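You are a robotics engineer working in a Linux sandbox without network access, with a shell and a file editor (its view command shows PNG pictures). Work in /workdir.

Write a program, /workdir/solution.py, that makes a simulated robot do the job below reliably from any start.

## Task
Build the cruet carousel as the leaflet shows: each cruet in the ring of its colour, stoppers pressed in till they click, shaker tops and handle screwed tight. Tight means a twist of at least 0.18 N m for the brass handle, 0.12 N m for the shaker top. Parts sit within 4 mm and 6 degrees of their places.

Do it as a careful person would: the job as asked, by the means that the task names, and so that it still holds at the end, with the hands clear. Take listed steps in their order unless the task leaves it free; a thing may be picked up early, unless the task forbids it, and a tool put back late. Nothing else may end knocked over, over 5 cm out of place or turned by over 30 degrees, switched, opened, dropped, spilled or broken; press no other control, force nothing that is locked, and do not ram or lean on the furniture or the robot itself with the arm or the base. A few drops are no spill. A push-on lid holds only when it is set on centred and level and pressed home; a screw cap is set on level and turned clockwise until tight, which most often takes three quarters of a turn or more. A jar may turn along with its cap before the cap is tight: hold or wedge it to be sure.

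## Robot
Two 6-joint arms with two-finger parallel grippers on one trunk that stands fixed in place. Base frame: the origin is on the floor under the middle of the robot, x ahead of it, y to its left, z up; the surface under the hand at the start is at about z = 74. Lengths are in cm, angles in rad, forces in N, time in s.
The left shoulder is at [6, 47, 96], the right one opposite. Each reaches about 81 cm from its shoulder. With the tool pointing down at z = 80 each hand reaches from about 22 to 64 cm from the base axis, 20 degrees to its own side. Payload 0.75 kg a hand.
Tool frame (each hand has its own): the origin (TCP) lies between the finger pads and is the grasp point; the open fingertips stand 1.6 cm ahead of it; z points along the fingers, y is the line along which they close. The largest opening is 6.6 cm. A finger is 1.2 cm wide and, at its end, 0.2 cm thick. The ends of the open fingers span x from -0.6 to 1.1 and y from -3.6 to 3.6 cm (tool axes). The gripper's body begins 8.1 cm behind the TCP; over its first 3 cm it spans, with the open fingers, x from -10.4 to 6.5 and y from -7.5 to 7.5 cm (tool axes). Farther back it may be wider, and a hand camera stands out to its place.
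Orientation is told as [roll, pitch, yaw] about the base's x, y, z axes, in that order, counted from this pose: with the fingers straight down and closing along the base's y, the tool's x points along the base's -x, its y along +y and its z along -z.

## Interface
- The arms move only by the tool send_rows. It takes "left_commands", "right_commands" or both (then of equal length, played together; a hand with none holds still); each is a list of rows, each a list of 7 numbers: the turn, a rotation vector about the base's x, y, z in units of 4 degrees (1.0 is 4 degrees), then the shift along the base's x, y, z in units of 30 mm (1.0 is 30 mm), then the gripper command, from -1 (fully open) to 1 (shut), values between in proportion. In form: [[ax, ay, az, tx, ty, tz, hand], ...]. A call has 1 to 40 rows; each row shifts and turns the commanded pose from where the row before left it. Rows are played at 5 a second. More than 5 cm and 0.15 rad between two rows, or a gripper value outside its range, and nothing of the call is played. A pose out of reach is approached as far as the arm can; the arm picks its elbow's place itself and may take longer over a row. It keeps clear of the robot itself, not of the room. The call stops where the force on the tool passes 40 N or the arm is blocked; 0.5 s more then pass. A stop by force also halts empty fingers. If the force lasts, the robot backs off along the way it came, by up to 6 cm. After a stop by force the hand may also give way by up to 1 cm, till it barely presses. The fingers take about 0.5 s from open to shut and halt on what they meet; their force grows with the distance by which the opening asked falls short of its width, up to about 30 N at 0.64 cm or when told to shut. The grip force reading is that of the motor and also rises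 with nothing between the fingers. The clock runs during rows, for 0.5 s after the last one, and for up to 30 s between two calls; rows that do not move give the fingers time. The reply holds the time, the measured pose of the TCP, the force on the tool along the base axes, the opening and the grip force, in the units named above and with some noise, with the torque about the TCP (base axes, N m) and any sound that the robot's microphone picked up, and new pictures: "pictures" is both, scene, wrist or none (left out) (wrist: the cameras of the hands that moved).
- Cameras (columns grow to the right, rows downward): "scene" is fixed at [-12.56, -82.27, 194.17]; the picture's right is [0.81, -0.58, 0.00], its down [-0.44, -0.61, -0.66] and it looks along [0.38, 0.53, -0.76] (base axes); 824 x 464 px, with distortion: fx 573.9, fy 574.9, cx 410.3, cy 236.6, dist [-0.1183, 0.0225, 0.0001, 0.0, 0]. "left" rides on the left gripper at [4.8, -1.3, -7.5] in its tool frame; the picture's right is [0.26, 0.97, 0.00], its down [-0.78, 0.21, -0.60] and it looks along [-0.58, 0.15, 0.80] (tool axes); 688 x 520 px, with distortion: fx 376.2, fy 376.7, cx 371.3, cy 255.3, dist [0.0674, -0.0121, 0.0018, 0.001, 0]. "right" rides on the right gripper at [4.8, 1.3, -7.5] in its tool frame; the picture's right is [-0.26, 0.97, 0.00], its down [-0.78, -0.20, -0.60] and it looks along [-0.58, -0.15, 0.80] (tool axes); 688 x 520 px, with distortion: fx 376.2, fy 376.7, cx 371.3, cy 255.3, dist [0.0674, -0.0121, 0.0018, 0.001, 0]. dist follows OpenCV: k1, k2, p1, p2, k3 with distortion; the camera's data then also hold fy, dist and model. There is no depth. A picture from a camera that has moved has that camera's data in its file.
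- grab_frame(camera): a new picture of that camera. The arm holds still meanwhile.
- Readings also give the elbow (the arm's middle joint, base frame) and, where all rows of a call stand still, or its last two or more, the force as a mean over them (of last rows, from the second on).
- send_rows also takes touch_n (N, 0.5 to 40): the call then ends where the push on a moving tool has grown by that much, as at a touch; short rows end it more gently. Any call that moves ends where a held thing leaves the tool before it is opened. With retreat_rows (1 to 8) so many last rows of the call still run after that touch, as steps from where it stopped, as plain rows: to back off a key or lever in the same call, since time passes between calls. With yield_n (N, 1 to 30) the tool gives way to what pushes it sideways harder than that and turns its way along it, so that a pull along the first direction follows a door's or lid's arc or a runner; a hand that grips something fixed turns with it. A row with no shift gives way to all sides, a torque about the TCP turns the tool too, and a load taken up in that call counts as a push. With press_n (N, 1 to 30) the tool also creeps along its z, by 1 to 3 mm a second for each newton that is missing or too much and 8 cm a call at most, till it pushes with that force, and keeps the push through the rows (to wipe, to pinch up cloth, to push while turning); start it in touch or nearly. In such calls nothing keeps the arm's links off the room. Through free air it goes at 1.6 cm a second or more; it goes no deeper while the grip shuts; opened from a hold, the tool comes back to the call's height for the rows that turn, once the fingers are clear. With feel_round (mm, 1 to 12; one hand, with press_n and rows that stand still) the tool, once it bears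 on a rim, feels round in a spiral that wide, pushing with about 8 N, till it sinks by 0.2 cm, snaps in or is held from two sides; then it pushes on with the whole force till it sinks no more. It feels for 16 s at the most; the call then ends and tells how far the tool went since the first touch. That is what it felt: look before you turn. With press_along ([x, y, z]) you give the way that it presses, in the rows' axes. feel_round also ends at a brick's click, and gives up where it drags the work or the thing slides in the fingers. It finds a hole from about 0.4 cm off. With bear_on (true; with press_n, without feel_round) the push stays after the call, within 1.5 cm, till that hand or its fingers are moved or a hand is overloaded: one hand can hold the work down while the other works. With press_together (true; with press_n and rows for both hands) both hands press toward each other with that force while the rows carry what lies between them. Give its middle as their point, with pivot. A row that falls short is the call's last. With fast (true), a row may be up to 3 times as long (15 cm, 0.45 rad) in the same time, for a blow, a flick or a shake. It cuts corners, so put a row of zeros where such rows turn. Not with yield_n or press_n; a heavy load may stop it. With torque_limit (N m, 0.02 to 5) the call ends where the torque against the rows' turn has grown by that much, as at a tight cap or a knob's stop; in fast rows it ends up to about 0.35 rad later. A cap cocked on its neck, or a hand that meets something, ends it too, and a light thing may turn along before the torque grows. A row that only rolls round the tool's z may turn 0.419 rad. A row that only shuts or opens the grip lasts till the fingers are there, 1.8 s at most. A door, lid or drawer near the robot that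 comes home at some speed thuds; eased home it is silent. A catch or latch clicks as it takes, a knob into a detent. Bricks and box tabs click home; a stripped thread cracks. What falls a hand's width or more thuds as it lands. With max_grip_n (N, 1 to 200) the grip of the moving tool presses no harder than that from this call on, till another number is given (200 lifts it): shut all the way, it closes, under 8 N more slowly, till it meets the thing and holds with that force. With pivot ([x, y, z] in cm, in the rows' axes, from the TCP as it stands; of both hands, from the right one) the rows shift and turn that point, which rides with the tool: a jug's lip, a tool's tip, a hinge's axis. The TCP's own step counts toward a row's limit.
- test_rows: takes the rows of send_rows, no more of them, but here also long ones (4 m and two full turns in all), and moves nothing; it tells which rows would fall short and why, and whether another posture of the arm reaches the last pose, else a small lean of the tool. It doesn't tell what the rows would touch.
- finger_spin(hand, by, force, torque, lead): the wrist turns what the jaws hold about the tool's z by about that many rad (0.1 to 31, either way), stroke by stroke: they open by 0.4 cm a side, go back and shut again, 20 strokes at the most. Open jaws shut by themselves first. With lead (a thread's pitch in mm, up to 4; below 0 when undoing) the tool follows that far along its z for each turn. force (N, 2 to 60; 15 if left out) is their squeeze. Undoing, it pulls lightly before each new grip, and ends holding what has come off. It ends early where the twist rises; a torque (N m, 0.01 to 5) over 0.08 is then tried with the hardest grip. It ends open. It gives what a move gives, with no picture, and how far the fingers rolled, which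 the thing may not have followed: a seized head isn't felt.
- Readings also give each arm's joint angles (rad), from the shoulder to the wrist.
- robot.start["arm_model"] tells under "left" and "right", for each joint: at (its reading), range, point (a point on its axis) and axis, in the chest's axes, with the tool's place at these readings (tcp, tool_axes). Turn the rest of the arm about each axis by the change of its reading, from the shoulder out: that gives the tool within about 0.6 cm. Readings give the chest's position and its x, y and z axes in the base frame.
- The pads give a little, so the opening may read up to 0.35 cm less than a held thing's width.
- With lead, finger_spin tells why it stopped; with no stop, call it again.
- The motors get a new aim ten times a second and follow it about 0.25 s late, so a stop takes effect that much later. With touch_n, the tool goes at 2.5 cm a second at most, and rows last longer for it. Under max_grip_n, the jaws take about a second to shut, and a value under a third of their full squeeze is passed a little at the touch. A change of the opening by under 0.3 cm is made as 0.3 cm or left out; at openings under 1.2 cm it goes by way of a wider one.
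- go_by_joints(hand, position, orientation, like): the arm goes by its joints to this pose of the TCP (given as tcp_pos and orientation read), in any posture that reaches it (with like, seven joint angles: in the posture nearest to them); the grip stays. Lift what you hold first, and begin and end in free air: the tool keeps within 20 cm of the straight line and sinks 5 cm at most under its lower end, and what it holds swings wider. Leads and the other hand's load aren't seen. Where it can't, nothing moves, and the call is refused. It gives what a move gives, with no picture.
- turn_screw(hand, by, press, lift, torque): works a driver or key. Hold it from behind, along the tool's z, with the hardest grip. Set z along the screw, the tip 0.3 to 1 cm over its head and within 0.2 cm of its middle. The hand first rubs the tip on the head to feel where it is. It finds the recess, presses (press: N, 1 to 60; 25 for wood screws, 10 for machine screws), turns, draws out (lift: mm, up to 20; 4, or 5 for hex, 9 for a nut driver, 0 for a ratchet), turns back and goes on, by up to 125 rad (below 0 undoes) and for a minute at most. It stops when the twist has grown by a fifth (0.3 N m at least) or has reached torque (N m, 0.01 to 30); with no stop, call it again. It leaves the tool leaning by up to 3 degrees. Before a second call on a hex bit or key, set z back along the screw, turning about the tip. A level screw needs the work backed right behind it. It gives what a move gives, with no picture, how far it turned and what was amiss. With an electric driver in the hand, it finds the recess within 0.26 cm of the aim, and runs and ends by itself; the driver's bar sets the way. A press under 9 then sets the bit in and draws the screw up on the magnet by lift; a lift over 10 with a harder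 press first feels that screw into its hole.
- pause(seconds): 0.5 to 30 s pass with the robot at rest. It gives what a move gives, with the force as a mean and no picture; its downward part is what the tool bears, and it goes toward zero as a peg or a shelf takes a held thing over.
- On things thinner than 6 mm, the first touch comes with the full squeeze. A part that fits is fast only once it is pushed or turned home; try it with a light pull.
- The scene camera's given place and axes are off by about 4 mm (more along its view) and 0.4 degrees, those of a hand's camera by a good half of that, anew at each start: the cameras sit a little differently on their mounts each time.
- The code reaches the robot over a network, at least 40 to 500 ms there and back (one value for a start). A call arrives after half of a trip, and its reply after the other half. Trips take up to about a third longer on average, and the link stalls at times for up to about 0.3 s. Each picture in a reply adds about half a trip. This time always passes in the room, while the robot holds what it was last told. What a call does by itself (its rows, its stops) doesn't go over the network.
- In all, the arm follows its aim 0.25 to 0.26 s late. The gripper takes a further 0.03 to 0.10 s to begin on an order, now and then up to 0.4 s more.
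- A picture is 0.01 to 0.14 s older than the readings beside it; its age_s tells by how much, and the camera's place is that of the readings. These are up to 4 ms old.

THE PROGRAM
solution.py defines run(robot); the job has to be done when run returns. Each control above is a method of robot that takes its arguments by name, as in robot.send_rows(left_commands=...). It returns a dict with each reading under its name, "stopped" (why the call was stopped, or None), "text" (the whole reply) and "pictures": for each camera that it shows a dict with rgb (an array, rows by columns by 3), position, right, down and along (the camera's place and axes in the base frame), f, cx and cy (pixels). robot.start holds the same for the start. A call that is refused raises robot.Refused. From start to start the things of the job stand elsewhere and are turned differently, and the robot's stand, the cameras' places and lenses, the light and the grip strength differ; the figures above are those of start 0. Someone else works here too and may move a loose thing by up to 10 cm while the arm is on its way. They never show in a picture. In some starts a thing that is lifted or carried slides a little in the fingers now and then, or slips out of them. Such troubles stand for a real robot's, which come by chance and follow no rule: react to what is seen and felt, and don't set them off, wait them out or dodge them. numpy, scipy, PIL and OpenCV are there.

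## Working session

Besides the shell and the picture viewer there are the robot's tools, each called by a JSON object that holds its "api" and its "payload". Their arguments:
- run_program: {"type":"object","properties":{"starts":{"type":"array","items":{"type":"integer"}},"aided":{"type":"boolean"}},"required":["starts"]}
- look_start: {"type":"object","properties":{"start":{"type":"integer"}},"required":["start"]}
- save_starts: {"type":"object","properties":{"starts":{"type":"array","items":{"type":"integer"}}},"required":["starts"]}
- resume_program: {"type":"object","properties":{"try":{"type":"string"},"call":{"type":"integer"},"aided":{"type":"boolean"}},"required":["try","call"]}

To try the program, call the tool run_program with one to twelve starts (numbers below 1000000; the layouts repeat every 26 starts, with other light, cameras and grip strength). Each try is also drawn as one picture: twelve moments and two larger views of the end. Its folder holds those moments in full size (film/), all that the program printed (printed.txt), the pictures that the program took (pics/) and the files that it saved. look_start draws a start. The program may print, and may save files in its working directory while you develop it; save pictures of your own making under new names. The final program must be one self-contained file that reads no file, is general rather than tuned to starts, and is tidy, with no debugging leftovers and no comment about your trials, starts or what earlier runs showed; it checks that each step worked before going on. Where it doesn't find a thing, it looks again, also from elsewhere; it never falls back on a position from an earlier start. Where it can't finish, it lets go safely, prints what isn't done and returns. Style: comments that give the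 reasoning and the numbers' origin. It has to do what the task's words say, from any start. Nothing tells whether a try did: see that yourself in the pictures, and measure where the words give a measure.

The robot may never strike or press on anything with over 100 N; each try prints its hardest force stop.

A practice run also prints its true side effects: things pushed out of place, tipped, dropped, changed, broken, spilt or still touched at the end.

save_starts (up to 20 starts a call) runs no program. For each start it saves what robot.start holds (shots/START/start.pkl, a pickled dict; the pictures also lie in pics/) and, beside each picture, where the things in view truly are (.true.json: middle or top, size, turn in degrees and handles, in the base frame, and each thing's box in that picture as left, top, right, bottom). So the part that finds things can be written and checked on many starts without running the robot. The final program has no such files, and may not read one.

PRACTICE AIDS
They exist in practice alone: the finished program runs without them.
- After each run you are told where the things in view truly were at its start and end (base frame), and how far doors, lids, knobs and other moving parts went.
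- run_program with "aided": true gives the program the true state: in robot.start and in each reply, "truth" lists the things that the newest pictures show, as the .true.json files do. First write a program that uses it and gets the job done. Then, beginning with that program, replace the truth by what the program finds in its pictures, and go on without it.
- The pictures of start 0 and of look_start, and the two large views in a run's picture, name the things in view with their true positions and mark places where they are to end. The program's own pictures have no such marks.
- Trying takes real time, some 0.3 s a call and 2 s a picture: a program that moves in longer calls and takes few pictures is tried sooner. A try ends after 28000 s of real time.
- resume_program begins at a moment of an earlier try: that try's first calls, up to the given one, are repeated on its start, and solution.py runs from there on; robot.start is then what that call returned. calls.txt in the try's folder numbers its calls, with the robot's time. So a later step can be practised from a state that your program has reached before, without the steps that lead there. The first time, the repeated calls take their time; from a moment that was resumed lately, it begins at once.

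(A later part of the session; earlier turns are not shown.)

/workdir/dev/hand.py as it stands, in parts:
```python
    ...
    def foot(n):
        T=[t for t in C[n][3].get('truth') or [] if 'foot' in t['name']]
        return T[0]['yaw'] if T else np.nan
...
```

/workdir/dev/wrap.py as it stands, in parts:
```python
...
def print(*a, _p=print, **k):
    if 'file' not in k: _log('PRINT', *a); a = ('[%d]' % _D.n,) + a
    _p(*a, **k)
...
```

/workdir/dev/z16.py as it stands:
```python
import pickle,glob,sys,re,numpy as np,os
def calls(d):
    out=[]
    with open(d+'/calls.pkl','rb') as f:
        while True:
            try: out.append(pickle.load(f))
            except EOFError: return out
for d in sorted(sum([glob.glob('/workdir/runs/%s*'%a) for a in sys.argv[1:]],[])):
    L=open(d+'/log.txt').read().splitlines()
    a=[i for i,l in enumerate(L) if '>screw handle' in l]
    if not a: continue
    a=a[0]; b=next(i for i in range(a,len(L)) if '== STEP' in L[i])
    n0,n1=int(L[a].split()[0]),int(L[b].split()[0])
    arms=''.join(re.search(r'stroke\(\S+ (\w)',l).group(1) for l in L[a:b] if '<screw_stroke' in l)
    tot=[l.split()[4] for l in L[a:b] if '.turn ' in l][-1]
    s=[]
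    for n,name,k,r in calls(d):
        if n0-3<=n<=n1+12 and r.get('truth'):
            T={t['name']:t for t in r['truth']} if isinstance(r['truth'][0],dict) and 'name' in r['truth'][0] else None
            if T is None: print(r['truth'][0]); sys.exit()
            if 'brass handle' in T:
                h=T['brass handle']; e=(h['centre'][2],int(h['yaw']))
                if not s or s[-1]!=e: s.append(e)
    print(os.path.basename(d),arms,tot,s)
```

```bash
cd /workdir/dev; PYTHONPATH=.:$PYTHONPATH python z16.py 032_start63 033_start78 035_start39 035_start50 032_start57 | sed 's/, /,/g' | fold -w 250; cat > /tmp/q.py <<'E'
import sys; sys.argv=['x']
exec(open('z16.py').read().split('for d in sorted')[0])
for d in sorted(glob.glob('/workdir/runs/03[235]_*')):
    C=calls(d); last=None; foot=None; sizes=set()
    for n,name,kk,r in C:
        for t in r.get('truth') or []:
            if t['name']=='brass handle': last=t
            if t['name']=='carousel foot': foot=t
    L=open(d+'/log.txt').read()
    tot=re.findall(r'\.turn turned (\S+) surplus \S+ loose False',L)
    print(os.path.basename(d),tot, last and (last['centre'][2],last['foot_top_z'],last['size']), foot and (foot['foot_top_z'],foot['size']))
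E
PYTHONPATH=.:$PYTHONPATH python /tmp/q.py
```

```text
032_start57 rrrrrrrrrrrrrrrrrrr 38.99 [(85.6,-179),(85.6,55),(85.5,-70),(85.5,-71),(85.5,161),(85.5,160),(85.5,159),(85.4,32),(85.4,31),(85.4,29),(85.4,-96),(85.4,-97),(85.3,137),(85.3,136),(85.3,135),(85.3,8),(85.3,7),(85.3,-118),(85.3,-119),(85.2,1
15),(85.2,114),(85.2,-13),(85.1,-138),(85.1,-141),(85.1,93),(85.1,92),(85.1,91),(85.1,87),(85.1,63),(85.1,38),(85.1,14),(85.0,-10),(85.0,-35),(85.0,-36),(85.0,-40),(85.0,-65),(85.0,-89),(85.0,-113),(85.0,-137),(85.0,-161),(85.0,-173),(85.0,-174),(85.
0,-178),(85.0,158),(85.0,133),(85.0,109),(85.0,85),(84.9,60),(84.9,48),(84.9,47),(84.9,42),(84.9,18),(84.9,-7),(84.9,-31),(84.9,-56),(84.9,-80),(84.9,-81),(84.9,-85),(84.9,-109),(84.9,-133),(84.9,-156),(84.9,-180),(84.9,157),(84.8,139),(84.8,136),(84
.8,130),(84.8,129),(84.8,128),(84.8,127),(84.8,126),(84.8,125),(84.8,124),(84.8,122),(84.8,121)]
032_start63 llllllll 36.40 [(85.6,-135),(85.6,-134),(85.5,-64),(85.5,-73),(85.5,-72),(85.4,0),(85.4,-8),(85.4,-7),(85.3,58),(85.2,122),(85.1,-177),(85.1,-176),(85.1,177),(85.1,173),(85.1,149),(85.1,125),(85.1,101),(85.1,77),(85.0,53),(85.0,29),(85.0,
5),(85.0,-19),(85.0,-43),(85.0,-67),(85.0,-91),(85.0,-116),(85.0,-120),(85.0,-119),(85.0,-123),(85.0,-147),(85.0,-170),(85.0,166),(85.0,142),(84.9,118),(84.9,94),(84.9,70),(84.9,46),(84.9,23),(84.9,-1),(84.9,-25),(84.9,-41),(84.9,-43)]
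033_start78 rrrrrrrrr 36.54 [(85.2,-133),(85.1,-72),(85.1,-80),(85.1,-84),(85.1,-109),(85.1,-133),(85.1,-157),(85.1,180),(85.0,156),(85.0,152),(85.0,128),(85.0,104),(85.0,80),(85.0,56),(85.0,32),(85.0,8),(85.0,-16),(85.0,-15),(85.0,-19),(85.0,-43),(8
5.0,-67),(85.0,-91),(85.0,-115),(85.0,-119),(84.9,-143),(84.9,-166),(84.9,170),(84.9,147),(84.9,123),(84.9,99),(84.9,75),(84.9,58),(84.9,57),(84.9,56)]
035_start39 lllllllll 38.85 [(85.6,163),(85.6,164),(85.5,-125),(85.5,-134),(85.4,-63),(85.4,-71),(85.4,-70),(85.3,0),(85.3,-8),(85.3,-7),(85.2,62),(85.2,54),(85.2,53),(85.2,55),(85.1,117),(85.1,119),(85.1,111),(85.1,113),(85.1,109),(85.1,85),(85.1,60
),(85.1,36),(85.1,12),(85.1,-11),(85.0,-36),(85.0,-60),(85.0,-84),(85.0,-108),(85.0,-131),(85.0,-156),(85.0,-180),(85.0,176),(85.0,177),(85.0,174),(85.0,149),(85.0,125),(85.0,101),(85.0,77),(84.9,53),(84.9,29),(84.9,5),(84.9,-19),(84.9,-44),(84.9,-68
),(84.9,-92),(84.9,-116),(84.9,-120),(84.9,-119),(84.9,-123),(84.9,-147),(84.9,-171),(84.9,165),(84.9,141),(84.9,137),(84.9,133),(84.9,130),(84.8,126),(84.8,121),(84.8,118),(84.8,114),(84.8,110),(84.8,109),(84.8,108),(84.8,107),(84.8,108)]
035_start50 rrrrrrrrr 38.92 [(85.6,60),(85.5,132),(85.5,124),(85.5,127),(85.4,-162),(85.4,-170),(85.4,-167),(85.3,-103),(85.3,-102),(85.2,-31),(85.2,-39),(85.2,-38),(85.1,26),(85.1,25),(85.1,30),(85.1,22),(85.1,23),(85.1,19),(85.1,-6),(85.1,-30),(85.
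1,-55),(85.1,-78),(85.1,-103),(85.0,-127),(85.0,-152),(85.0,-176),(85.0,160),(85.0,136),(85.0,111),(85.0,87),(85.0,83),(85.0,79),(85.0,55),(85.0,31),(85.0,7),(85.0,-18),(85.0,-41),(84.9,-66),(84.9,-89),(84.9,-113),(84.9,-138),(84.9,-162),(84.9,174),(
84.9,150),(84.9,146),(84.9,142),(84.9,118),(84.9,93),(84.9,70),(84.9,46),(84.8,23),(84.8,20),(84.8,19),(84.8,17),(84.8,15),(84.8,14),(84.8,13)]
032_start55 ['39.06', '9.52', '9.66'] None ([74.0, 83.1], [17.0, 17.0, 9.2])
032_start57 ['38.99', '9.52', '9.80'] (84.8, [81.7, 88.0], [2.6, 2.6, 6.3]) ([74.0, 83.1], [17.0, 17.0, 9.2])
032_start59 ['36.82', '9.59', '9.66'] None ([74.0, 83.1], [17.0, 17.0, 9.2])
032_start60 ['38.57', '9.73', '9.66'] None ([74.0, 83.1], [17.0, 17.0, 9.2])
032_start61 ['41.30', '9.31', '9.24'] None ([74.0, 83.1], [17.0, 17.0, 9.2])
032_start62 ['36.54', '9.80', '9.59'] None ([74.0, 83.1], [17.0, 17.0, 9.2])
032_start63 ['36.40', '9.66', '9.52'] (84.9, [81.7, 88.0], [2.6, 2.6, 6.3]) ([74.0, 83.1], [17.0, 17.0, 9.2])
032_start64 ['38.92', '9.73', '9.73'] (84.8, [81.7, 88.0], [2.6, 2.6, 6.3]) ([74.0, 83.1], [17.0, 17.0, 9.2])
032_start66 ['39.06', '9.45', '9.52'] None ([74.0, 83.1], [17.0, 17.0, 9.2])
032_start71 ['38.43', '9.80', '9.87', '10.01'] None ([74.0, 83.1], [17.0, 17.0, 9.2])
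033_start101 ['38.85', '9.66', '9.66'] (84.8, [81.7, 88.0], [2.6, 2.6, 6.3]) ([74.0, 83.1], [17.0, 17.0, 9.2])
033_start103 ['36.68', '9.59', '9.59'] None ([74.0, 83.1], [17.0, 17.0, 9.2])
033_start78 ['36.54', '9.52', '9.80'] (84.9, [81.7, 88.0], [2.6, 2.6, 6.3]) ([74.0, 83.1], [17.0, 17.0, 9.2])
033_start80 ['36.54', '9.66', '9.59'] None ([74.0, 83.1], [17.0, 17.0, 9.2])
033_start82 ['38.85', '9.66', '9.73'] (84.8, [81.7, 88.0], [2.6, 2.6, 6.3]) ([74.0, 83.1], [17.0, 17.0, 9.2])
033_start93 ['38.99'] None ([74.0, 83.1], [17.0, 17.0, 9.2])
033_start95 ['38.85', '9.73', '9.66'] None ([74.0, 83.1], [17.0, 17.0, 9.2])
033_start96 ['38.78', '9.73', '9.94'] None ([74.0, 83.1], [17.0, 17.0, 9.2])
033_start98 ['36.40', '9.59', '9.87', '10.08'] None ([74.0, 83.1], [17.0, 17.0, 9.2])
033_start99 ['38.85', '9.59', '9.73'] None ([74.0, 83.1], [17.0, 17.0, 9.2])
035_start27 ['38.64', '9.80', '9.59'] None ([74.0, 83.1], [17.0, 17.0, 9.2])
035_start32 ['38.78', '9.59', '9.66'] None ([74.0, 83.1], [17.0, 17.0, 9.2])
035_start39 ['38.85', '9.80', '9.87'] (84.8, [81.7, 88.0], [2.6, 2.6, 6.3]) ([74.0, 83.1], [17.0, 17.0, 9.2])
035_start42 ['38.57', '9.73', '9.73'] None ([74.0, 83.1], [17.0, 17.0, 9.2])
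035_start48 ['38.43', '9.59', '9.73'] None ([74.0, 83.1], [17.0, 17.0, 9.2])
035_start50 ['38.92', '9.80', '9.66'] (84.8, [81.7, 88.0], [2.6, 2.6, 6.3]) ([74.0, 83.1], [17.0, 17.0, 9.2])
035_start72 ['38.78', '9.52', '9.73'] None ([74.0, 83.1], [17.0, 17.0, 9.2])
035_start89 ['36.68', '9.73', '9.59'] (77.6, [74.5, 80.8], [2.6, 2.6, 6.3]) ([74.0, 83.1], [17.0, 17.0, 9.2])
035_start93 ['38.57', '9.80', '9.59'] None ([74.0, 83.1], [17.0, 17.0, 9.2])
035_start95 ['38.78', '9.59', '9.59'] None ([74.0, 83.1], [17.0, 17.0, 9.2])
```

```bash
cd /workdir/dev; cat > z17.py <<'E'
import sys; A=sys.argv[1:]; sys.argv=['x']
exec(open('z16.py').read().split('for d in sorted')[0])
import collections
rows=[]
for d in sorted(sum([glob.glob('/workdir/runs/%s*'%a) for a in A],[])):
    C=calls(d); L=open(d+'/log.txt').read()
    m=re.search(r'(\d+) +\S+ +\.turn turned (\S+) surplus \S+ loose False',L)
    if not m: continue
    n0,tot=int(m.group(1)),float(m.group(2))
    S=collections.defaultdict(collections.Counter)
    for n,name,kk,r in C:
        if n<n0: continue
        for t in r.get('truth') or []:
            if t['centre'][2]>75.9 and 'foot_top_z' in t and (t['centre'][2]>80 or t['name'] in ('bamboo platter','steel ball','ball cage')):
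                S[t['name']][(t['foot_top_z'][0],t['centre'][2],t['foot_top_z'][1],t.get('tilt'))]+=1
    f=lambda k:'%s'%('/'.join('%.1f'%(x-70) for x in S[k].most_common(1)[0][0][:3]) if S[k] else '      -       ')
    rows.append((tot,os.path.basename(d),[f(k) for k in ('ball cage','steel ball','bamboo platter','brass collar','soy bottle','chilli pot','salt shaker','chilli pot lid')]))
for r in sorted(rows): print('%.2f %-13s'%r[:2],'  '.join(r[2]))
E
PYTHONPATH=.:$PYTHONPATH python z17.py 032 033 035; cat ../src/e_parts.py
```

```text
36.40 032_start63   5.6/6.5/7.5  5.4/6.6/7.8  7.6/9.2/10.8  10.9/11.3/11.7  8.6/12.4/16.2  8.6/11.0/13.4  8.6/11.6/14.6  12.7/14.1/15.5
36.40 033_start98   5.6/6.5/7.5  5.1/6.6/8.1  7.6/9.2/10.8  10.9/11.3/11.7  8.6/12.4/16.2  8.6/11.0/13.4  8.6/11.6/14.6  12.7/14.1/15.5
36.54 032_start62   5.6/6.5/7.5  5.4/6.6/7.8  7.6/9.2/10.8  10.9/11.3/11.7  8.6/12.4/16.2  8.6/11.0/13.4  8.6/11.6/14.6  12.7/14.1/15.5
36.54 033_start78   5.6/6.5/7.5  5.6/6.6/7.6  7.6/9.2/10.8  10.9/11.3/11.7  8.6/12.4/16.2  8.6/11.0/13.4  8.6/11.6/14.6  12.7/14.1/15.5
36.54 033_start80   5.6/6.5/7.5  4.9/6.6/8.3  7.6/9.2/10.8  10.9/11.3/11.7  8.6/12.4/16.2  8.6/11.0/13.4  8.6/11.6/14.6  12.7/14.1/15.5
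36.68 033_start103  5.6/6.5/7.5  5.1/6.6/8.1  7.6/9.2/10.8  10.9/11.3/11.7  8.6/12.4/16.2  8.6/11.0/13.4  8.6/11.6/14.6  12.7/14.1/15.5
36.68 035_start89   5.6/6.5/7.5  5.0/6.6/8.2  7.6/9.2/10.8  10.9/11.3/11.7  8.6/12.4/16.2  8.6/11.0/13.4  8.6/11.6/14.6  12.7/14.1/15.5
36.82 032_start59   5.6/6.5/7.5  5.1/6.6/8.1  7.6/9.2/10.8  10.9/11.3/11.7  8.6/12.4/16.2  8.6/11.0/13.4  8.6/11.6/14.6  12.7/14.1/15.5
38.43 032_start71   5.6/6.5/7.5  5.0/6.6/8.2  7.6/9.2/10.8  10.9/11.3/11.7  8.6/12.4/16.2  8.6/11.0/13.4  8.6/11.6/14.6  12.7/14.1/15.5
38.43 035_start48   5.6/6.5/7.5  5.3/6.6/7.9  7.6/9.2/10.8  10.9/11.3/11.7  8.6/12.4/16.2  8.6/11.0/13.4  8.6/11.6/14.6  12.7/14.1/15.5
38.57 032_start60   5.6/6.5/7.5  5.0/6.6/8.2  7.6/9.2/10.8  10.9/11.3/11.7  8.6/12.4/16.2  8.6/11.0/13.4  8.6/11.6/14.6  12.7/14.1/15.5
38.57 035_start42   5.6/6.5/7.5  5.3/6.6/7.9  7.6/9.2/10.8  10.9/11.3/11.7  8.6/12.4/16.2  8.6/11.0/13.4  8.6/11.6/14.6  12.7/14.1/15.5
38.57 035_start93   5.6/6.5/7.5  4.9/6.6/8.3  7.6/9.2/10.8  10.9/11.3/11.7  8.6/12.4/16.2  8.6/11.0/13.4  8.6/11.6/14.6  12.7/14.1/15.5
38.64 035_start27   5.6/6.5/7.5  5.2/6.6/8.0  7.6/9.2/10.8  10.9/11.3/11.7  8.6/12.4/16.2  8.6/11.0/13.4  8.6/11.6/14.6  12.7/14.1/15.5
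38.78 033_start96   5.6/6.5/7.5  5.4/6.6/7.8  7.6/9.2/10.8  10.9/11.3/11.7  8.6/12.4/16.2  8.6/11.0/13.4  8.6/11.6/14.6  12.7/14.1/15.5
38.78 035_start32   5.6/6.5/7.5  5.3/6.6/7.9  7.6/9.2/10.8  10.9/11.3/11.7  8.6/12.4/16.2  8.6/11.0/13.4  8.6/11.6/14.6  12.7/14.1/15.5
38.78 035_start72   5.6/6.5/7.5  5.2/6.6/8.0  7.6/9.2/10.8  10.9/11.3/11.7  8.6/12.4/16.2  8.6/11.0/13.4  8.6/11.6/14.6  12.7/14.1/15.5
38.78 035_start95   5.6/6.5/7.5  5.1/6.6/8.1  7.6/9.2/10.8  10.9/11.3/11.7  8.6/12.4/16.2  8.6/11.0/13.4  8.6/11.6/14.6  12.7/14.1/15.5
38.85 033_start101  5.6/6.5/7.5  5.2/6.6/8.0  7.6/9.2/10.8  10.9/11.3/11.7  8.6/12.4/16.2  8.6/11.0/13.4  8.6/11.6/14.6  12.7/14.1/15.5
38.85 033_start82   5.6/6.5/7.5  5.3/6.6/7.9  7.6/9.2/10.8  10.9/11.3/11.7  8.6/12.4/16.2  8.6/11.0/13.4  8.6/11.6/14.6  12.7/14.1/15.5
38.85 033_start95   5.6/6.5/7.5  5.1/6.6/8.1  7.6/9.2/10.8  10.9/11.3/11.7  8.6/12.4/16.2  8.6/11.0/13.4  8.6/11.6/14.6  12.7/14.1/15.5
38.85 033_start99   5.6/6.5/7.5  5.1/6.6/8.1  7.6/9.2/10.8  10.9/11.3/11.7  8.6/12.4/16.2  8.6/11.0/13.4  8.6/11.6/14.6  12.7/14.1/15.5
38.85 035_start39   5.6/6.5/7.5  5.5/6.6/7.7  7.6/9.2/10.8  10.9/11.3/11.7  8.6/12.4/16.2  8.6/11.0/13.4  8.6/11.6/14.6  12.7/14.1/15.5
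38.92 032_start64   5.6/6.5/7.5  5.3/6.6/7.9  7.6/9.2/10.8  10.9/11.3/11.7  8.6/12.4/16.2  8.6/11.0/13.4  8.6/11.6/14.6  12.7/14.1/15.5
38.92 035_start50   5.6/6.5/7.5  5.5/6.6/7.7  7.6/9.2/10.8  10.9/11.3/11.7  8.6/12.4/16.2  8.6/11.0/13.4  8.6/11.6/14.6  12.7/14.1/15.5
38.99 032_start57   5.6/6.5/7.5  5.1/6.6/8.1  7.6/9.2/10.8  10.9/11.3/11.7  8.6/12.4/16.2  8.6/11.0/13.4  8.6/11.6/14.6  12.7/14.1/15.5
38.99 033_start93   5.6/6.5/7.5  5.6/6.6/7.6  7.6/9.2/10.8  10.9/11.3/11.7        -               -               -               -       
39.06 032_start55   5.6/6.5/7.5  5.0/6.6/8.2  7.6/9.2/10.8  10.9/11.3/11.7  8.6/12.4/16.2  8.6/11.0/13.4  8.6/11.6/14.6  12.7/14.1/15.5
39.06 032_start66   5.6/6.5/7.5  5.1/6.6/8.1  7.6/9.2/10.8  10.9/11.3/11.7  8.6/12.4/16.2  8.6/11.0/13.4  8.6/11.6/14.6  12.7/14.1/15.5
41.30 032_start61   5.6/6.5/7.5  5.1/6.6/8.1  7.6/9.2/10.8  10.9/11.3/11.7  8.6/12.4/16.2  8.6/11.0/13.4  8.6/11.6/14.6  12.7/14.1/15.5


TABLE = 74.0  # from the robot's description
TRAY = 74.5  # the trays' floors are 5 mm thick
POCKET_CIRCLE, RING_CIRCLE = 4.6, 6.8


def _one(*args, **kwargs):
    return [(Shape(*args, **kwargs), np.zeros(3))]


def _around(shape, radius, count):
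    return [(shape, radius * heading(2 * math.pi * k / count)) for k in range(count)]


# The kit's parts (cm), measured by fitting these sections to close views from several sides.
_SHAKER = _one([(0, 0), (1.82, 0), (2.0, 0.25), (2.0, 4.23), (1.4, 4.66), (1.4, 6.0), (1.03, 6.0), (1.03, 4.6),
                (0, 4.6)], rims=[1, 3, 4, 5, 6])
_BOTTLE = _one([(0, 0), (1.8, 0), (2.0, 0.27), (1.98, 4.88), (1.08, 6.27), (1.08, 7.62), (0.65, 7.62), (0.65, 6.2),
                (0, 6.2)], rims=[1, 4, 5, 6])
KINDS = {
    "foot": _one([(0, 0), (8.5, 0), (8.5, 1.0), (8.02, 1.55), (5.32, 1.55), (3.89, 1.55), (0.6, 1.55), (0.6, 6.7),
                  (0.5, 6.88), (0.4, 6.88), (0.4, 9.0), (0.28, 9.15), (0, 9.15)], rims=[1, 2, 3, 4, 5, 6, 8, 11]),
    "cage": _one([(0.65, 0), (6.1, 0), (6.1, 1.0), (1.4, 1.0), (1.4, 1.87), (0.65, 1.87)])
    + _around(Shape([(1.06, 0), (1.2, 0), (1.2, 1.0), (1.06, 1.0)], rims=[3], limbs=False, solid=False),
              POCKET_CIRCLE, 6),
    "ball": [(Sphere(1.0), np.zeros(3))],
    "platter": _one([(0.65, 0), (9.8, 0), (9.8, 0.87), (9.65, 1.0), (1.69, 1.0), (1.69, 3.22), (0.68, 3.22)],
                    rims=[1, 2, 4, 5, 6])
    + _around(Shape([(0, 1.0), (2.42, 1.0), (2.42, 1.8), (2.32, 1.8), (2.13, 1.58), (2.13, 1.03), (0, 1.03)],
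                    rims=[1, 2, 4, 5]), RING_CIRCLE, 5),
    "collar": _one([(0.45, 0), (1.4, 0), (1.4, 0.8), (0.52, 0.8)]),
    "handle": _one([(0.45, 0), (1.26, 0), (1.26, 1.59), (0.55, 2.09), (0.55, 4.3), (1.27, 4.61), (1.27, 5.81),
                    (0.78, 6.33), (0, 6.33), (0, 1.6), (0.45, 1.6)], rims=range(8)),
    "pepper": _SHAKER,
    "salt": _SHAKER,
    "chilli": _one([(0, 0), (1.85, 0), (2.0, 0.22), (2.0, 4.8), (1.64, 4.8), (1.64, 0.8), (0, 0.8)], rims=[1, 3, 4]),
    "vinegar": _BOTTLE,
    "soy": _BOTTLE,
    "lid": _one([(0, 0), (1.5, 0), (1.5, 0.68), (2.0, 0.68), (2.0, 0.98), (0.69, 1.42), (0.69, 2.58), (0.5, 2.8),
                 (0, 2.8)]),
    "stopper": _one([(0, 0), (0.5, 0), (0.63, 0.15), (0.63, 0.9), (1.1, 0.9), (1.1, 2.2), (0.8, 2.58), (0, 2.58)],
                    rims=[1, 4, 6]),
    "top": _one([(1.43, 0), (1.66, 0), (1.66, 1.56), (0, 1.56), (0, 1.38), (1.43, 1.38)]),
}

COUNTS = {**dict.fromkeys(KINDS, 1), "ball": 6, "stopper": 2, "top": 2}
CRUETS = ("soy", "vinegar", "chilli", "salt", "pepper")

# Colours as shares of white. A cruet's is the mean of its own and that of its ring, which is lit from above.
COLOURS = {"soy": (0.15, 0.15, 0.14), "vinegar": (0.5, 0.16, 0.13), "chilli": (0.24, 0.41, 0.3),
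           "salt": (0.68, 0.68, 0.66), "pepper": (0.17, 0.25, 0.4), "lid": (0.3, 0.5, 0.36),
           "handle": (0.4, 0.27, 0.06), "collar": (0.55, 0.42, 0.11), "stopper": (0.72, 0.7, 0.66),
           "top": (0.55, 0.55, 0.53), "ball": (0.42, 0.38, 0.32)}


def colour_gap(colours, kind):
    """How unlike a kind the median of some colours is: by hue, and less by brightness, which shade changes."""
    r, g, b = np.log((np.median(colours, axis=0) + 0.03) / (np.array(COLOURS[kind]) + 0.03))
    return math.hypot(r - g, b - g, 0.5 * g)
```

```bash
cd /workdir/dev; cat > z18.py <<'E'
import sys; A=sys.argv[1:]; sys.argv=['x']
exec(open('z16.py').read().split('for d in sorted')[0])
rows=[]
for d in sorted(sum([glob.glob('/workdir/runs/%s*'%a) for a in A],[])):
    C=calls(d); L=open(d+'/log.txt').read()
    m=re.search(r'(\d+) +\S+ +\.turn turned (\S+) surplus \S+ loose False',L)
    if not m: continue
    n0,tot=int(m.group(1)),float(m.group(2))
    n1=int(re.search(r'(\d+) +\S+ +>screw handle',L).group(1)); n2=int(re.search(r'(\d+) +\S+ +>mount handle',L).group(1))
    def at(name,n_):
        r_=None
        for n,nm,kk,r in C:
            if n>n_ and r_: break
            for t in r.get('truth') or []:
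                if t['name']==name: r_=t
        return r_
    c0,c1,c2,c3=at('brass collar',3),at('brass collar',n2),at('brass collar',n1),at('brass collar',n0+3); f=at('carousel foot',n0); p=at('bamboo platter',n0)
    meas=re.findall(r'\.measure collar (.*)',L)
    rows.append((tot,os.path.basename(d),'tilt',[c['tilt'] for c in (c0,c1,c2,c3)],'yaw-foot',[int((c['yaw']-f['yaw'])%360) for c in (c1,c2,c3)],'off',np.round(np.array(c3['centre'][:2])-f['centre'][:2],1),c1['foot_top_z'],c2['foot_top_z'],c1['size'],meas[0][5:]))
for r in sorted(rows): print(*r)
E
PYTHONPATH=.:$PYTHONPATH python z18.py 032 033 035 | cut -c1-200; W=150 ./lg 032.63 255 330 | grep -v " fit " | head -70
```

```text
36.4 032_start63 tilt [0, 4, 4, 0] yaw-foot [63, 63, 61] off [0.  0.1] [80.8, 81.8] [80.8, 81.8] [2.8, 2.8, 0.8] off [ 0.2 -0.1  0.5] tilt 3.3
36.4 033_start98 tilt [0, 4, 4, 0] yaw-foot [337, 337, 335] off [-0.1  0. ] [80.8, 81.8] [80.8, 81.8] [2.8, 2.8, 0.8] off [ 0.  -0.3  0.2] tilt 3.3
36.54 032_start62 tilt [0, 4, 4, 0] yaw-foot [141, 141, 140] off [0.  0.1] [80.8, 81.9] [80.8, 81.9] [2.8, 2.8, 0.8] off [0.  0.1 0.5] tilt 3.6
36.54 033_start78 tilt [0, 4, 4, 0] yaw-foot [203, 203, 199] off [0.  0.1] [80.8, 81.8] [80.8, 81.8] [2.8, 2.8, 0.8] off [ 0.  -0.   0.5] tilt 3.1
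36.54 033_start80 tilt [0, 4, 4, 0] yaw-foot [291, 291, 288] off [0. 0.] [80.8, 81.9] [80.8, 81.9] [2.8, 2.8, 0.8] off [ 0.3 -0.1  0.3] tilt 2.4
36.68 033_start103 tilt [0, 4, 4, 0] yaw-foot [143, 143, 139] off [0.  0.1] [80.8, 81.9] [80.8, 81.8] [2.8, 2.8, 0.8] off [0.5 0.  0.3] tilt 3.7
36.68 035_start89 tilt [0, 4, 4, 0] yaw-foot [280, 279, 275] off [0. 0.] [80.8, 81.9] [80.8, 81.9] [2.8, 2.8, 0.8] off [ 0.2 -0.1  0.2] tilt 3.8
36.82 032_start59 tilt [0, 4, 4, 0] yaw-foot [67, 67, 58] off [0.  0.1] [80.8, 81.8] [80.8, 81.9] [2.8, 2.8, 0.8] off [ 0.1 -0.1  0.3] tilt 3.2
38.43 032_start71 tilt [0, 4, 4, 0] yaw-foot [304, 304, 278] off [0. 0.] [80.8, 81.8] [80.8, 81.8] [2.8, 2.8, 0.8] off [-0.3  0.3  0.6] tilt 3.4
38.43 035_start48 tilt [0, 4, 4, 0] yaw-foot [195, 195, 181] off [0. 0.] [80.8, 81.8] [80.8, 81.8] [2.8, 2.8, 0.8] off [ 0.2 -0.1  0.2] tilt 3.2
38.57 032_start60 tilt [0, 4, 4, 0] yaw-foot [213, 213, 198] off [0. 0.] [80.8, 81.8] [80.8, 81.8] [2.8, 2.8, 0.8] off [-0.1 -0.3  0.6] tilt 2.4
38.57 035_start42 tilt [0, 1, 1, 0] yaw-foot [36, 36, 20] off [0. 0.] [80.9, 81.7] [80.9, 81.7] [2.8, 2.8, 0.8] off [ 0.3 -0.3  0.1] tilt 0.5
38.57 035_start93 tilt [0, 4, 4, 0] yaw-foot [181, 181, 162] off [0. 0.] [80.8, 81.8] [80.8, 81.8] [2.8, 2.8, 0.8] off [ 0.2 -0.1  0.4] tilt 3.4
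38.64 035_start27 tilt [0, 4, 4, 0] yaw-foot [164, 164, 140] off [0. 0.] [80.8, 81.9] [80.8, 81.8] [2.8, 2.8, 0.8] off [-0.3 -0.   1. ] tilt 2.9
38.78 033_start96 tilt [0, 4, 4, 0] yaw-foot [82, 82, 70] off [0. 0.] [80.8, 81.9] [80.8, 81.9] [2.8, 2.8, 0.8] off [ 0.2 -0.1  0.2] tilt 3.4
38.78 035_start32 tilt [0, 4, 4, 0] yaw-foot [179, 179, 162] off [0. 0.] [80.8, 81.8] [80.8, 81.8] [2.8, 2.8, 0.8] off [-0.  -0.   0.3] tilt 4.0
38.78 035_start72 tilt [0, 4, 4, 0] yaw-foot [345, 345, 321] off [0. 0.] [80.8, 81.8] [80.8, 81.8] [2.8, 2.8, 0.8] off [ 0.1 -0.3  0.2] tilt 3.1
38.78 035_start95 tilt [0, 4, 4, 0] yaw-foot [258, 258, 238] off [0. 0.] [80.8, 81.8] [80.8, 81.8] [2.8, 2.8, 0.8] off [-0.6  0.3  1.1] tilt 3.4
38.85 033_start101 tilt [0, 4, 4, 0] yaw-foot [300, 300, 277] off [0. 0.] [80.8, 81.8] [80.8, 81.8] [2.8, 2.8, 0.8] off [ 0.3 -0.2  0.5] tilt 4.1
38.85 033_start82 tilt [0, 4, 4, 0] yaw-foot [269, 269, 251] off [0. 0.] [80.8, 81.8] [80.8, 81.9] [2.8, 2.8, 0.8] off [0.1 0.1 0.3] tilt 3.7
38.85 033_start95 tilt [0, 4, 4, 0] yaw-foot [271, 271, 253] off [0. 0.] [80.8, 81.9] [80.8, 81.9] [2.8, 2.8, 0.8] off [-0.1 -0.6  0.3] tilt 2.9
38.85 033_start99 tilt [0, 4, 4, 0] yaw-foot [106, 105, 90] off [0. 0.] [80.8, 81.9] [80.8, 81.9] [2.8, 2.8, 0.8] off [0.1 0.  0.3] tilt 3.6
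38.85 035_start39 tilt [0, 4, 4, 0] yaw-foot [75, 75, 52] off [0. 0.] [80.8, 81.9] [80.8, 81.9] [2.8, 2.8, 0.8]  off [-0.1 -0.1  0.4] tilt 1.7
38.92 032_start64 tilt [0, 4, 4, 0] yaw-foot [123, 123, 96] off [0. 0.] [80.8, 81.8] [80.8, 81.8] [2.8, 2.8, 0.8] off [ 0.2 -0.3  0.4] tilt 3.7
38.92 035_start50 tilt [0, 4, 4, 0] yaw-foot [178, 178, 160] off [0. 0.] [80.8, 81.8] [80.8, 81.8] [2.8, 2.8, 0.8] off [ 0.3 -0.1  0.1] tilt 3.2
38.99 032_start57 tilt [0, 4, 4, 0] yaw-foot [356, 356, 336] off [ 0.  -0.1] [80.8, 81.9] [80.8, 81.9] [2.8, 2.8, 0.8] off [0.  0.1 0.8] tilt 3.7
38.99 033_start93 tilt [0, 3, 3, 0] yaw-foot [178, 178, 158] off [0. 0.] [80.8, 81.8] [80.8, 81.8] [2.8, 2.8, 0.8] off [ 0.2  0.  -0.2] tilt 2.9
39.06 032_start55 tilt [0, 4, 4, 0] yaw-foot [182, 182, 162] off [0. 0.] [80.8, 81.8] [80.8, 81.8] [2.8, 2.8, 0.8] off [ 0.1 -0.5  0.3] tilt 2.1
39.06 032_start66 tilt [0, 4, 4, 0] yaw-foot [144, 144, 120] off [0. 0.] [80.8, 81.9] [80.8, 81.9] [2.8, 2.8, 0.8]  off [-3.  -1.5  0.4] tilt 18.2
41.3 032_start61 tilt [0, 4, 4, 0] yaw-foot [351, 351, 322] off [0. 0.] [80.8, 81.9] [80.8, 81.9] [2.8, 2.8, 0.8] off [ 0.2 -0.2  0.1] tilt 4.4
 255 445.2 .look True hold [ 0.6 -0.02 2.88] tilt 0.7 w 3.26
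 256 448.0 .approach L miss [-1.1 1. 1.2] F [ 1.3 -0.6 0.3] z 86.44
 257 449.8 .approach L miss [-1.2 -2.5 -0.3] F [ 0.5 -0.3 -0.4] z 86.44
 258 451.6 .approach L miss [1.3 0.3 0.1] F [ 0.3 -0.4 -0.1] z 86.44
 259 452.6 .push L miss [1. 0.4 0.4] F [ 0.9 -0.4 -0.9] z 85.59
 260 454.6 .push L miss [-0.5 -0.6 1.8] F [ 1.5 -0.8 -0.7] z 83.29
 261 456.8 .push L miss [-0.3 -0.9 3.8] F [ 1.6 -0.8 1.4] z 80.24
 266 461.1 .measure platter True off [-0.2 0.1 0.2] tilt 0.0
 266 461.1 == STEP 12 mount a collar cpu 61 MB 298 min 12.4
 266 461.1 >mount collar[51.55 49.92 74.5 ] seat[42.82 4.92 80.88] plan(2.06 l 0.00)
 266 461.1 >pick collar[51.55 49.92 74.5 ] plan(2.06 l 0.00)
 269 470.8 .push L miss [-0.9 -1.5 -0.5] F [1.3 0.2 1.8] z 78.23
 270 472.0 .push L miss [-1.5 -1. -1.9] F [-5.5 0.2 3.3] z 76.73
 271 473.0 .push L miss [0.5 0.4 0.2] F [-3.1 -0.9 2.2] z 76.23
 272 474.0 .shut w 2.68 grip 28.5
 273 475.0 >insert L seat[42.82 4.92 80.88] .
 273 475.0 .watch R[ 42.4 -14.57 96.27]/0.56
 275 480.9 .approach L miss [0.1 1.1 2.2] F [ 0.8 -1.1 2.5] z 85.86
 277 480.9 .look True hold [0.34 0.01 1.64] tilt 0.0 w 2.68
 278 483.4 .approach L miss [ 0.6 -0.8 -1.3] F [ 0.7 -1. 1.9] z 85.25
 279 485.2 .approach L miss [-1.4 1. -3.1] F [-2.7 3.2 1.7] z 85.25
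 280 487.3 .approach L miss [-0.1 0.2 -2. ] F [ 1.8 -1.3 1.7] z 85.25
 281 488.3 .push L miss [-0. -0.4 1.6] F [ 0.1 -1.2 2.9] z 84.40
 282 489.9 .push L miss [0.2 0.1 3.3] F [ 1.1 -0.6 6.5] z 82.38
 287 493.6 .measure collar True off [ 0.2 -0.1 0.5] tilt 3.3
 287 493.6 == STEP 13 mount a handle cpu 62 MB 298 min 13.2
 287 493.6 >mount handle[60.89 48.27 74.5 ] seat[42.85 4.92 81.68] plan(2.18 l 0.15)
 287 493.6 >pick handle[60.89 48.27 74.5 ] plan(2.18 l 0.15)
 290 500.4 .push L miss [-0.9 1.2 -1.8] F [-6.8 -0.9 1.4] z 83.92
 291 502.2 .push L miss [ 1.4 2.2 -2.3] F [1.7 0.1 2.7] z 80.92
 292 503.3 .push L miss [1. 0.1 1.8] F [0.7 1. 2.8] z 80.42
 293 504.1 .push L miss [-0.8 0.4 -0.6] F [ 1.8 -0.1 2.8] z 80.42
 294 505.1 .shut w 2.52 grip 29.3
 295 506.1 >insert L seat[42.85 4.92 81.68] .
 295 506.1 .watch R[ 42.4 -14.55 96.19]/0.56
 297 511.6 .approach L miss [-0.5 -0.8 7.5] F [-0.1 -0.4 1.7] z 89.90
 299 511.6 .look True hold [ 0.89 -0. 5.67] tilt 0.6 w 2.52
 300 514.2 .approach L miss [-1.6 1.9 0.2] F [ 0.2 -0.5 2.2] z 89.35
 301 516.0 .approach L miss [-1.1 -0.6 2.1] F [0.3 0.4 0.9] z 89.35
 302 517.8 .approach L miss [-0.6 -1. 0.7] F [0.5 0. 1.1] z 89.35
 303 519.6 .approach L miss [ 0.6 -0.2 0.6] F [ 1. -0.8 0.9] z 89.35
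 304 520.6 .push L miss [-0. -0.6 0.1] F [ 1.2 -1. 0.7] z 88.50
 305 521.4 .push L miss [ 1.3 -0.8 2.5] F [ 3. -3.8 9.7] z 88.02
 310 525.0 .measure handle True off [ 0.1 -0.1 8. ] tilt 0.1
 310 525.0 == STEP 14 fasten the handle cpu 64 MB 298 min 14.0
 310 525.0 >screw handle[42.8 4.96 82.42]
 310 525.0 >screw_stroke handle[42.8 4.96 82.42]
 310 525.0 <screw_stroke stroke(3.14 l handle -5.20 [42.79 5.01 88.22]/0.00) 
 310 525.0 >hover_over L handle[42.8 4.96 82.42] [75] 3.50
 312 530.9 .watch R[ 41.71 -15.13 99.53]/0.55
 315 536.5 .measure handle True off [ 0.3 -0.4 7.7] tilt 0.3
 315 536.5 <hover_over [ 0.05 -0.07 0.09] 
 316 538.5 .push L miss [ 0.7 0.5 -5.4] F [ 10.5 -11.1 -0.4] z 88.81
 317 539.5 .shut w 2.48 grip 28.5
 319 549.4 .bear L miss [ 0.1 -0.1 -1.1] F [-5.7 3.4 7. ] n 38 f 2 w 2.48 tw 0.019
 319 549.4 .turn turned 5.18 surplus 0.00 loose True
 322 553.0 >screw_stroke handle[42.85 4.88 82.51]
 322 553.0 <screw_stroke stroke(3.14 l handle -5.20 [42.84 4.93 88.31]/0.00) 
 322 553.0 >hover_over L handle[42.85 4.88 82.51] [75] 3.50
 322 553.0 .watch R[ 41.77 -15.09 100.1 ]/0.55
 326 563.0 .measure handle True off [ 0.4 -0.3 6.6] tilt 0.2
 326 563.0 <hover_over [ 0.03 0.01 -0.1 ] 
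 327 565.0 .push L miss [0.6 2.2 0.7] F [ 11.9 -12.2 0.9] z 88.72
 328 566.4 .push L miss [-0. -0.7 2.8] F [-4.3 4.3 0.3] z 88.22
 329 567.2 .push L miss [-0.2 -1.6 0.1] F [ 2.8 -2.6 1.5] z 88.22
 330 568.2 .shut w 2.48 grip 28.6
```

```bash
cd /workdir/dev; cat > z19.py <<'E'
import sys; A=sys.argv[1:]; sys.argv=['x']
exec(open('z16.py').read().split('for d in sorted')[0])
for d in sorted(sum([glob.glob('/workdir/runs/%s*'%a) for a in A],[])):
    C=calls(d); L=open(d+'/log.txt').read()
    m=re.search(r'(\d+) +\S+ +\.turn turned (\S+) surplus \S+ loose False',L)
    n0,tot=int(m.group(1)),float(m.group(2))
    n1=int(re.search(r'(\d+) +\S+ +>mount collar',L).group(1))
    tw={int(a):float(b) for a,b in re.findall(r'(\d+) +\S+ +\.bear .* tw (\S+)',L)}
    print('==',d,tot); last=None
    for n,nm,kk,r in C:
        if n1+6<=n<=n0+2:
            T={t['name']:t for t in r.get('truth') or []}
            c,f,h=T.get('brass collar'),T.get('carousel foot'),T.get('brass handle')
            if c and c['centre'][2]<82 and c['centre'][2]>80:
                e=(c['centre'],c['foot_top_z'],c['tilt'],c['yaw'],f and f['centre'][:2],f and f['yaw'])
                if e!=last or tw.get(n,0)>.1: print(n,*e,'| h',h and (h['centre'][2],h['yaw']),tw.get(n,''))
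                last=e
E
PYTHONPATH=.:$PYTHONPATH python z19.py 032_start63 033_start78 035_start39 035_start50 035_start42 | cut -c1-200
```

```text
== /workdir/runs/032_start63 36.4
282 [42.6, 4.4, 81.3] [80.9, 81.8] 0 31.0 [42.6, 4.3] -32.0 | h (77.6, -90.0) 
283 [42.6, 4.4, 81.9] [81.5, 82.4] 1 31.0 [42.6, 4.3] -32.0 | h (77.6, -90.0) 
284 [42.6, 4.4, 81.3] [80.8, 81.8] 4 31.0 [42.6, 4.3] -32.0 | h (77.6, -90.0) 
421 [42.6, 4.4, 81.3] [80.8, 81.8] 3 30.0 [42.6, 4.3] -32.0 | h (85.0, 142.0) 0.072
423 [42.6, 4.4, 81.3] [80.9, 81.8] 2 30.0 [42.6, 4.3] -32.0 | h (84.9, 94.0) 0.043
425 [42.6, 4.4, 81.3] [80.9, 81.8] 1 30.0 [42.6, 4.3] -32.0 | h (84.9, 46.0) 0.051
427 [42.6, 4.4, 81.3] [80.9, 81.8] 0 30.0 [42.6, 4.3] -32.0 | h (84.9, -1.0) 0.052
428 [42.6, 4.4, 81.3] [80.9, 81.7] 0 30.0 [42.6, 4.3] -32.0 | h (84.9, -25.0) 0.071
429 [42.6, 4.4, 81.3] [80.9, 81.7] 0 30.0 [42.6, 4.3] -32.0 | h (84.9, -41.0) 0.491
430 [42.6, 4.4, 81.3] [80.9, 81.7] 0 29.0 [42.6, 4.3] -32.0 | h (84.9, -43.0) 0.438
== /workdir/runs/033_start78 36.54
286 [31.8, -8.2, 81.3] [80.9, 81.8] 1 -69.0 [31.9, -8.3] 89.0 | h (77.6, 10.0) 
287 [31.8, -8.2, 81.9] [81.5, 82.3] 1 -69.0 [31.9, -8.3] 89.0 | h (77.6, 10.0) 
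288 [31.8, -8.2, 81.3] [80.8, 81.8] 4 -69.0 [31.9, -8.3] 89.0 | h (77.6, 10.0) 
378 [31.8, -8.3, 81.3] [80.8, 81.8] 4 -69.0 [31.9, -8.3] 89.0 | h (85.1, -72.0) 
388 [31.8, -8.2, 81.3] [80.8, 81.8] 4 -69.0 [31.9, -8.3] 89.0 | h (85.1, -72.0) 
401 [31.8, -8.3, 81.3] [80.8, 81.8] 4 -69.0 [31.9, -8.3] 89.0 | h (85.1, -109.0) 0.019
405 [31.8, -8.4, 81.3] [80.8, 81.8] 4 -70.0 [31.8, -8.4] 89.0 | h (85.0, 156.0) 0.118
430 [31.8, -8.4, 81.3] [80.8, 81.8] 3 -70.0 [31.8, -8.4] 89.0 | h (85.0, -119.0) 0.085
431 [31.8, -8.5, 81.3] [80.8, 81.8] 3 -71.0 [31.9, -8.6] 88.0 | h (84.9, -143.0) 0.085
432 [31.8, -8.5, 81.3] [80.9, 81.8] 2 -71.0 [31.9, -8.6] 88.0 | h (84.9, -166.0) 0.078
434 [31.8, -8.5, 81.3] [80.9, 81.8] 1 -71.0 [31.8, -8.6] 88.0 | h (84.9, 147.0) 0.075
436 [31.8, -8.5, 81.3] [80.9, 81.8] 0 -71.0 [31.8, -8.6] 88.0 | h (84.9, 99.0) 0.037
437 [31.8, -8.5, 81.3] [80.9, 81.7] 0 -71.0 [31.8, -8.6] 88.0 | h (84.9, 75.0) 0.013
438 [31.8, -8.5, 81.3] [80.9, 81.7] 0 -72.0 [31.8, -8.6] 88.0 | h (84.9, 58.0) 0.4
450 [31.8, -8.5, 81.3] [80.9, 81.7] 0 -72.0 [31.8, -8.6] 88.0 | h (84.9, 57.0) 0.324
451 [31.8, -8.5, 81.3] [80.9, 81.7] 0 -72.0 [31.8, -8.6] 88.0 | h (84.9, 57.0) 0.46
452 [31.8, -8.5, 81.3] [80.9, 81.7] 0 -73.0 [31.8, -8.6] 88.0 | h (84.9, 56.0) 
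== /workdir/runs/035_start39 38.85
302 [32.0, 0.3, 81.3] [80.9, 81.8] 0 15.0 [32.1, 0.3] -66.0 | h (77.6, -152.0) 
303 [32.0, 0.4, 81.6] [81.2, 82.0] 0 8.0 [32.1, 0.3] -66.0 | h (77.6, -152.0) 
304 [32.0, 0.3, 81.3] [80.8, 81.9] 4 8.0 [32.1, 0.3] -66.0 | h (77.6, -152.0) 
338 [32.0, 0.4, 81.3] [80.8, 81.9] 4 9.0 [32.1, 0.3] -66.0 | h (85.5, -125.0) 
353 [32.0, 0.3, 81.3] [80.8, 81.9] 4 9.0 [32.1, 0.3] -66.0 | h (85.4, -71.0) 0.042
355 [32.0, 0.4, 81.3] [80.8, 81.9] 4 9.0 [32.1, 0.3] -66.0 | h (85.4, -71.0) 
390 [32.0, 0.4, 81.3] [80.8, 81.9] 4 9.0 [32.0, 0.3] -66.0 | h (85.2, 55.0) 
420 [32.0, 0.4, 81.3] [80.8, 81.9] 4 9.0 [32.0, 0.3] -67.0 | h (85.1, -11.0) 0.014
422 [32.0, 0.4, 81.3] [80.8, 81.9] 4 9.0 [32.0, 0.4] -67.0 | h (85.0, -60.0) 0.051
445 [32.0, 0.4, 81.3] [80.8, 81.8] 3 9.0 [32.0, 0.4] -67.0 | h (84.9, 53.0) 0.051
447 [32.0, 0.4, 81.3] [80.8, 81.8] 2 9.0 [32.0, 0.4] -67.0 | h (84.9, 5.0) 0.031
449 [32.0, 0.4, 81.3] [80.9, 81.8] 2 8.0 [32.0, 0.4] -67.0 | h (84.9, -44.0) 0.002
450 [32.0, 0.4, 81.3] [80.9, 81.8] 1 8.0 [32.0, 0.4] -67.0 | h (84.9, -68.0) 0.039
452 [32.0, 0.4, 81.3] [80.9, 81.7] 1 8.0 [32.0, 0.4] -67.0 | h (84.9, -116.0) 0.048
464 [32.0, 0.4, 81.3] [80.9, 81.7] 1 9.0 [32.0, 0.4] -67.0 | h (84.9, -119.0) 
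466 [32.0, 0.4, 81.3] [80.9, 81.7] 0 9.0 [32.0, 0.4] -67.0 | h (84.9, -147.0) 0.041
467 [32.0, 0.4, 81.3] [80.9, 81.7] 0 8.0 [32.0, 0.4] -67.0 | h (84.9, -171.0) 0.017
468 [32.0, 0.4, 81.3] [80.9, 81.7] 0 5.0 [32.0, 0.4] -67.0 | h (84.9, 165.0) 0.066
469 [32.0, 0.4, 81.3] [80.9, 81.7] 0 3.0 [32.0, 0.4] -67.0 | h (84.9, 141.0) 0.121
470 [32.0, 0.4, 81.3] [80.9, 81.7] 0 1.0 [32.0, 0.4] -67.0 | h (84.9, 137.0) 0.145
471 [32.0, 0.4, 81.3] [80.9, 81.7] 0 -1.0 [32.0, 0.4] -67.0 | h (84.9, 133.0) 0.196
472 [32.0, 0.4, 81.3] [80.9, 81.7] 0 -3.0 [32.0, 0.4] -67.0 | h (84.9, 130.0) 0.188
473 [32.0, 0.4, 81.3] [80.9, 81.7] 0 -5.0 [32.0, 0.4] -67.0 | h (84.8, 126.0) 0.224
474 [32.0, 0.4, 81.3] [80.9, 81.7] 0 -8.0 [32.0, 0.4] -67.0 | h (84.8, 121.0) 0.168
475 [32.0, 0.4, 81.3] [80.9, 81.7] 0 -10.0 [32.0, 0.4] -67.0 | h (84.8, 118.0) 0.192
476 [32.0, 0.4, 81.3] [80.9, 81.7] 0 -11.0 [32.0, 0.4] -67.0 | h (84.8, 114.0) 0.204
477 [32.0, 0.4, 81.3] [80.9, 81.7] 0 -13.0 [32.0, 0.4] -67.0 | h (84.8, 110.0) 0.306
478 [32.0, 0.4, 81.3] [80.9, 81.7] 0 -14.0 [32.0, 0.4] -67.0 | h (84.8, 109.0) 0.377
479 [32.0, 0.4, 81.3] [80.9, 81.7] 0 -15.0 [32.0, 0.4] -67.0 | h (84.8, 108.0) 0.314
== /workdir/runs/035_start42 38.57
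295 [37.7, -3.4, 81.3] [80.9, 81.7] 0 -127.0 [37.7, -3.4] -162.0 | h None 
296 [37.7, -3.3, 81.3] [80.9, 81.8] 1 -127.0 [37.7, -3.4] -162.0 | h None 
297 [37.7, -3.4, 81.3] [80.9, 81.7] 1 -127.0 [37.7, -3.4] -162.0 | h None 
331 [37.7, -3.4, 81.3] [80.9, 81.7] 0 -127.0 [37.7, -3.4] -162.0 | h None 
345 [37.7, -3.4, 81.3] [80.9, 81.7] 0 -128.0 [37.7, -3.4] -162.0 | h None 
383 [37.7, -3.6, 81.3] [80.9, 81.7] 0 -130.0 [37.7, -3.6] -163.0 | h None 
385 [37.7, -3.6, 81.3] [80.9, 81.7] 0 -129.0 [37.7, -3.6] -163.0 | h None 
409 [37.7, -3.6, 81.3] [80.9, 81.7] 0 -129.0 [37.7, -3.7] -163.0 | h None 0.01
410 [37.7, -3.7, 81.3] [80.9, 81.7] 0 -129.0 [37.7, -3.7] -163.0 | h None 0.005
459 [37.7, -3.7, 81.3] [80.9, 81.7] 0 -130.0 [37.7, -3.7] -163.0 | h None 0.083
460 [37.7, -3.7, 81.3] [80.9, 81.7] 0 -132.0 [37.7, -3.7] -163.0 | h None 0.014
461 [37.7, -3.7, 81.3] [80.9, 81.7] 0 -133.0 [37.7, -3.7] -163.0 | h None 0.121
462 [37.7, -3.7, 81.3] [80.9, 81.7] 0 -134.0 [37.7, -3.7] -163.0 | h None 0.187
463 [37.7, -3.7, 81.3] [80.9, 81.7] 0 -136.0 [37.7, -3.7] -163.0 | h None 0.181
464 [37.7, -3.7, 81.3] [80.9, 81.7] 0 -137.0 [37.7, -3.7] -163.0 | h None 0.242
465 [37.7, -3.7, 81.3] [80.9, 81.7] 0 -139.0 [37.7, -3.7] -163.0 | h None 0.363
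466 [37.7, -3.7, 81.3] [80.9, 81.7] 0 -141.0 [37.7, -3.7] -163.0 | h None 0.319
467 [37.7, -3.7, 81.3] [80.9, 81.7] 0 -143.0 [37.7, -3.7] -163.0 | h None 0.249
== /workdir/runs/035_start50 38.92
269 [32.7, -0.8, 81.3] [80.9, 81.7] 0 -156.0 [32.8, -0.8] 26.0 | h (77.6, 119.0) 
270 [32.7, -0.7, 81.6] [81.2, 82.0] 0 -156.0 [32.8, -0.8] 26.0 | h (77.6, 119.0) 
271 [32.7, -0.8, 81.3] [80.8, 81.8] 4 -157.0 [32.8, -0.8] 26.0 | h (77.6, 119.0) 
366 [32.7, -0.8, 81.3] [80.8, 81.8] 4 -157.0 [32.8, -0.9] 26.0 | h (85.1, 30.0) 
382 [32.7, -0.8, 81.3] [80.8, 81.8] 4 -158.0 [32.8, -0.9] 26.0 | h (85.1, -78.0) 0.047
408 [32.7, -0.9, 81.3] [80.8, 81.8] 3 -158.0 [32.8, -0.9] 26.0 | h (85.0, -41.0) 0.06
409 [32.7, -0.9, 81.3] [80.8, 81.8] 3 -159.0 [32.7, -0.9] 26.0 | h (84.9, -66.0) 0.008
410 [32.7, -0.9, 81.3] [80.9, 81.8] 3 -159.0 [32.7, -0.9] 26.0 | h (84.9, -89.0) -0.001
411 [32.7, -0.9, 81.3] [80.9, 81.8] 2 -159.0 [32.7, -0.9] 26.0 | h (84.9, -113.0) 0.047
412 [32.7, -0.9, 81.3] [80.9, 81.8] 1 -159.0 [32.7, -0.9] 26.0 | h (84.9, -138.0) 0.053
414 [32.7, -0.9, 81.3] [80.9, 81.8] 0 -159.0 [32.7, -0.9] 26.0 | h (84.9, 174.0) 0.075
415 [32.7, -0.9, 81.3] [80.9, 81.7] 1 -159.0 [32.7, -0.9] 26.0 | h (84.9, 150.0) 0.039
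429 [32.7, -0.9, 81.3] [80.9, 81.7] 0 -159.0 [32.7, -0.9] 26.0 | h (84.9, 118.0) 0.029
430 [32.7, -0.9, 81.3] [80.9, 81.7] 0 -161.0 [32.7, -0.9] 26.0 | h (84.9, 93.0) 0.045
431 [32.7, -0.9, 81.3] [80.9, 81.7] 0 -165.0 [32.7, -0.9] 26.0 | h (84.9, 70.0) 0.013
432 [32.7, -0.9, 81.3] [80.9, 81.7] 0 -166.0 [32.7, -0.9] 26.0 | h (84.9, 46.0) 0.073
433 [32.7, -0.9, 81.3] [80.9, 81.7] 0 -168.0 [32.7, -0.9] 26.0 | h (84.8, 23.0) 0.206
434 [32.7, -0.9, 81.3] [80.9, 81.7] 0 -169.0 [32.7, -0.9] 26.0 | h (84.8, 20.0) 0.228
435 [32.7, -0.9, 81.3] [80.9, 81.7] 0 -171.0 [32.7, -0.9] 26.0 | h (84.8, 19.0) 0.253
436 [32.7, -0.9, 81.3] [80.9, 81.7] 0 -172.0 [32.7, -0.9] 25.0 | h (84.8, 17.0) 0.258
437 [32.7, -0.9, 81.3] [80.9, 81.7] 0 -173.0 [32.7, -0.9] 25.0 | h (84.8, 15.0) 0.403
438 [32.7, -0.9, 81.3] [80.9, 81.7] 0 -175.0 [32.7, -0.9] 25.0 | h (84.8, 14.0) 0.387
```

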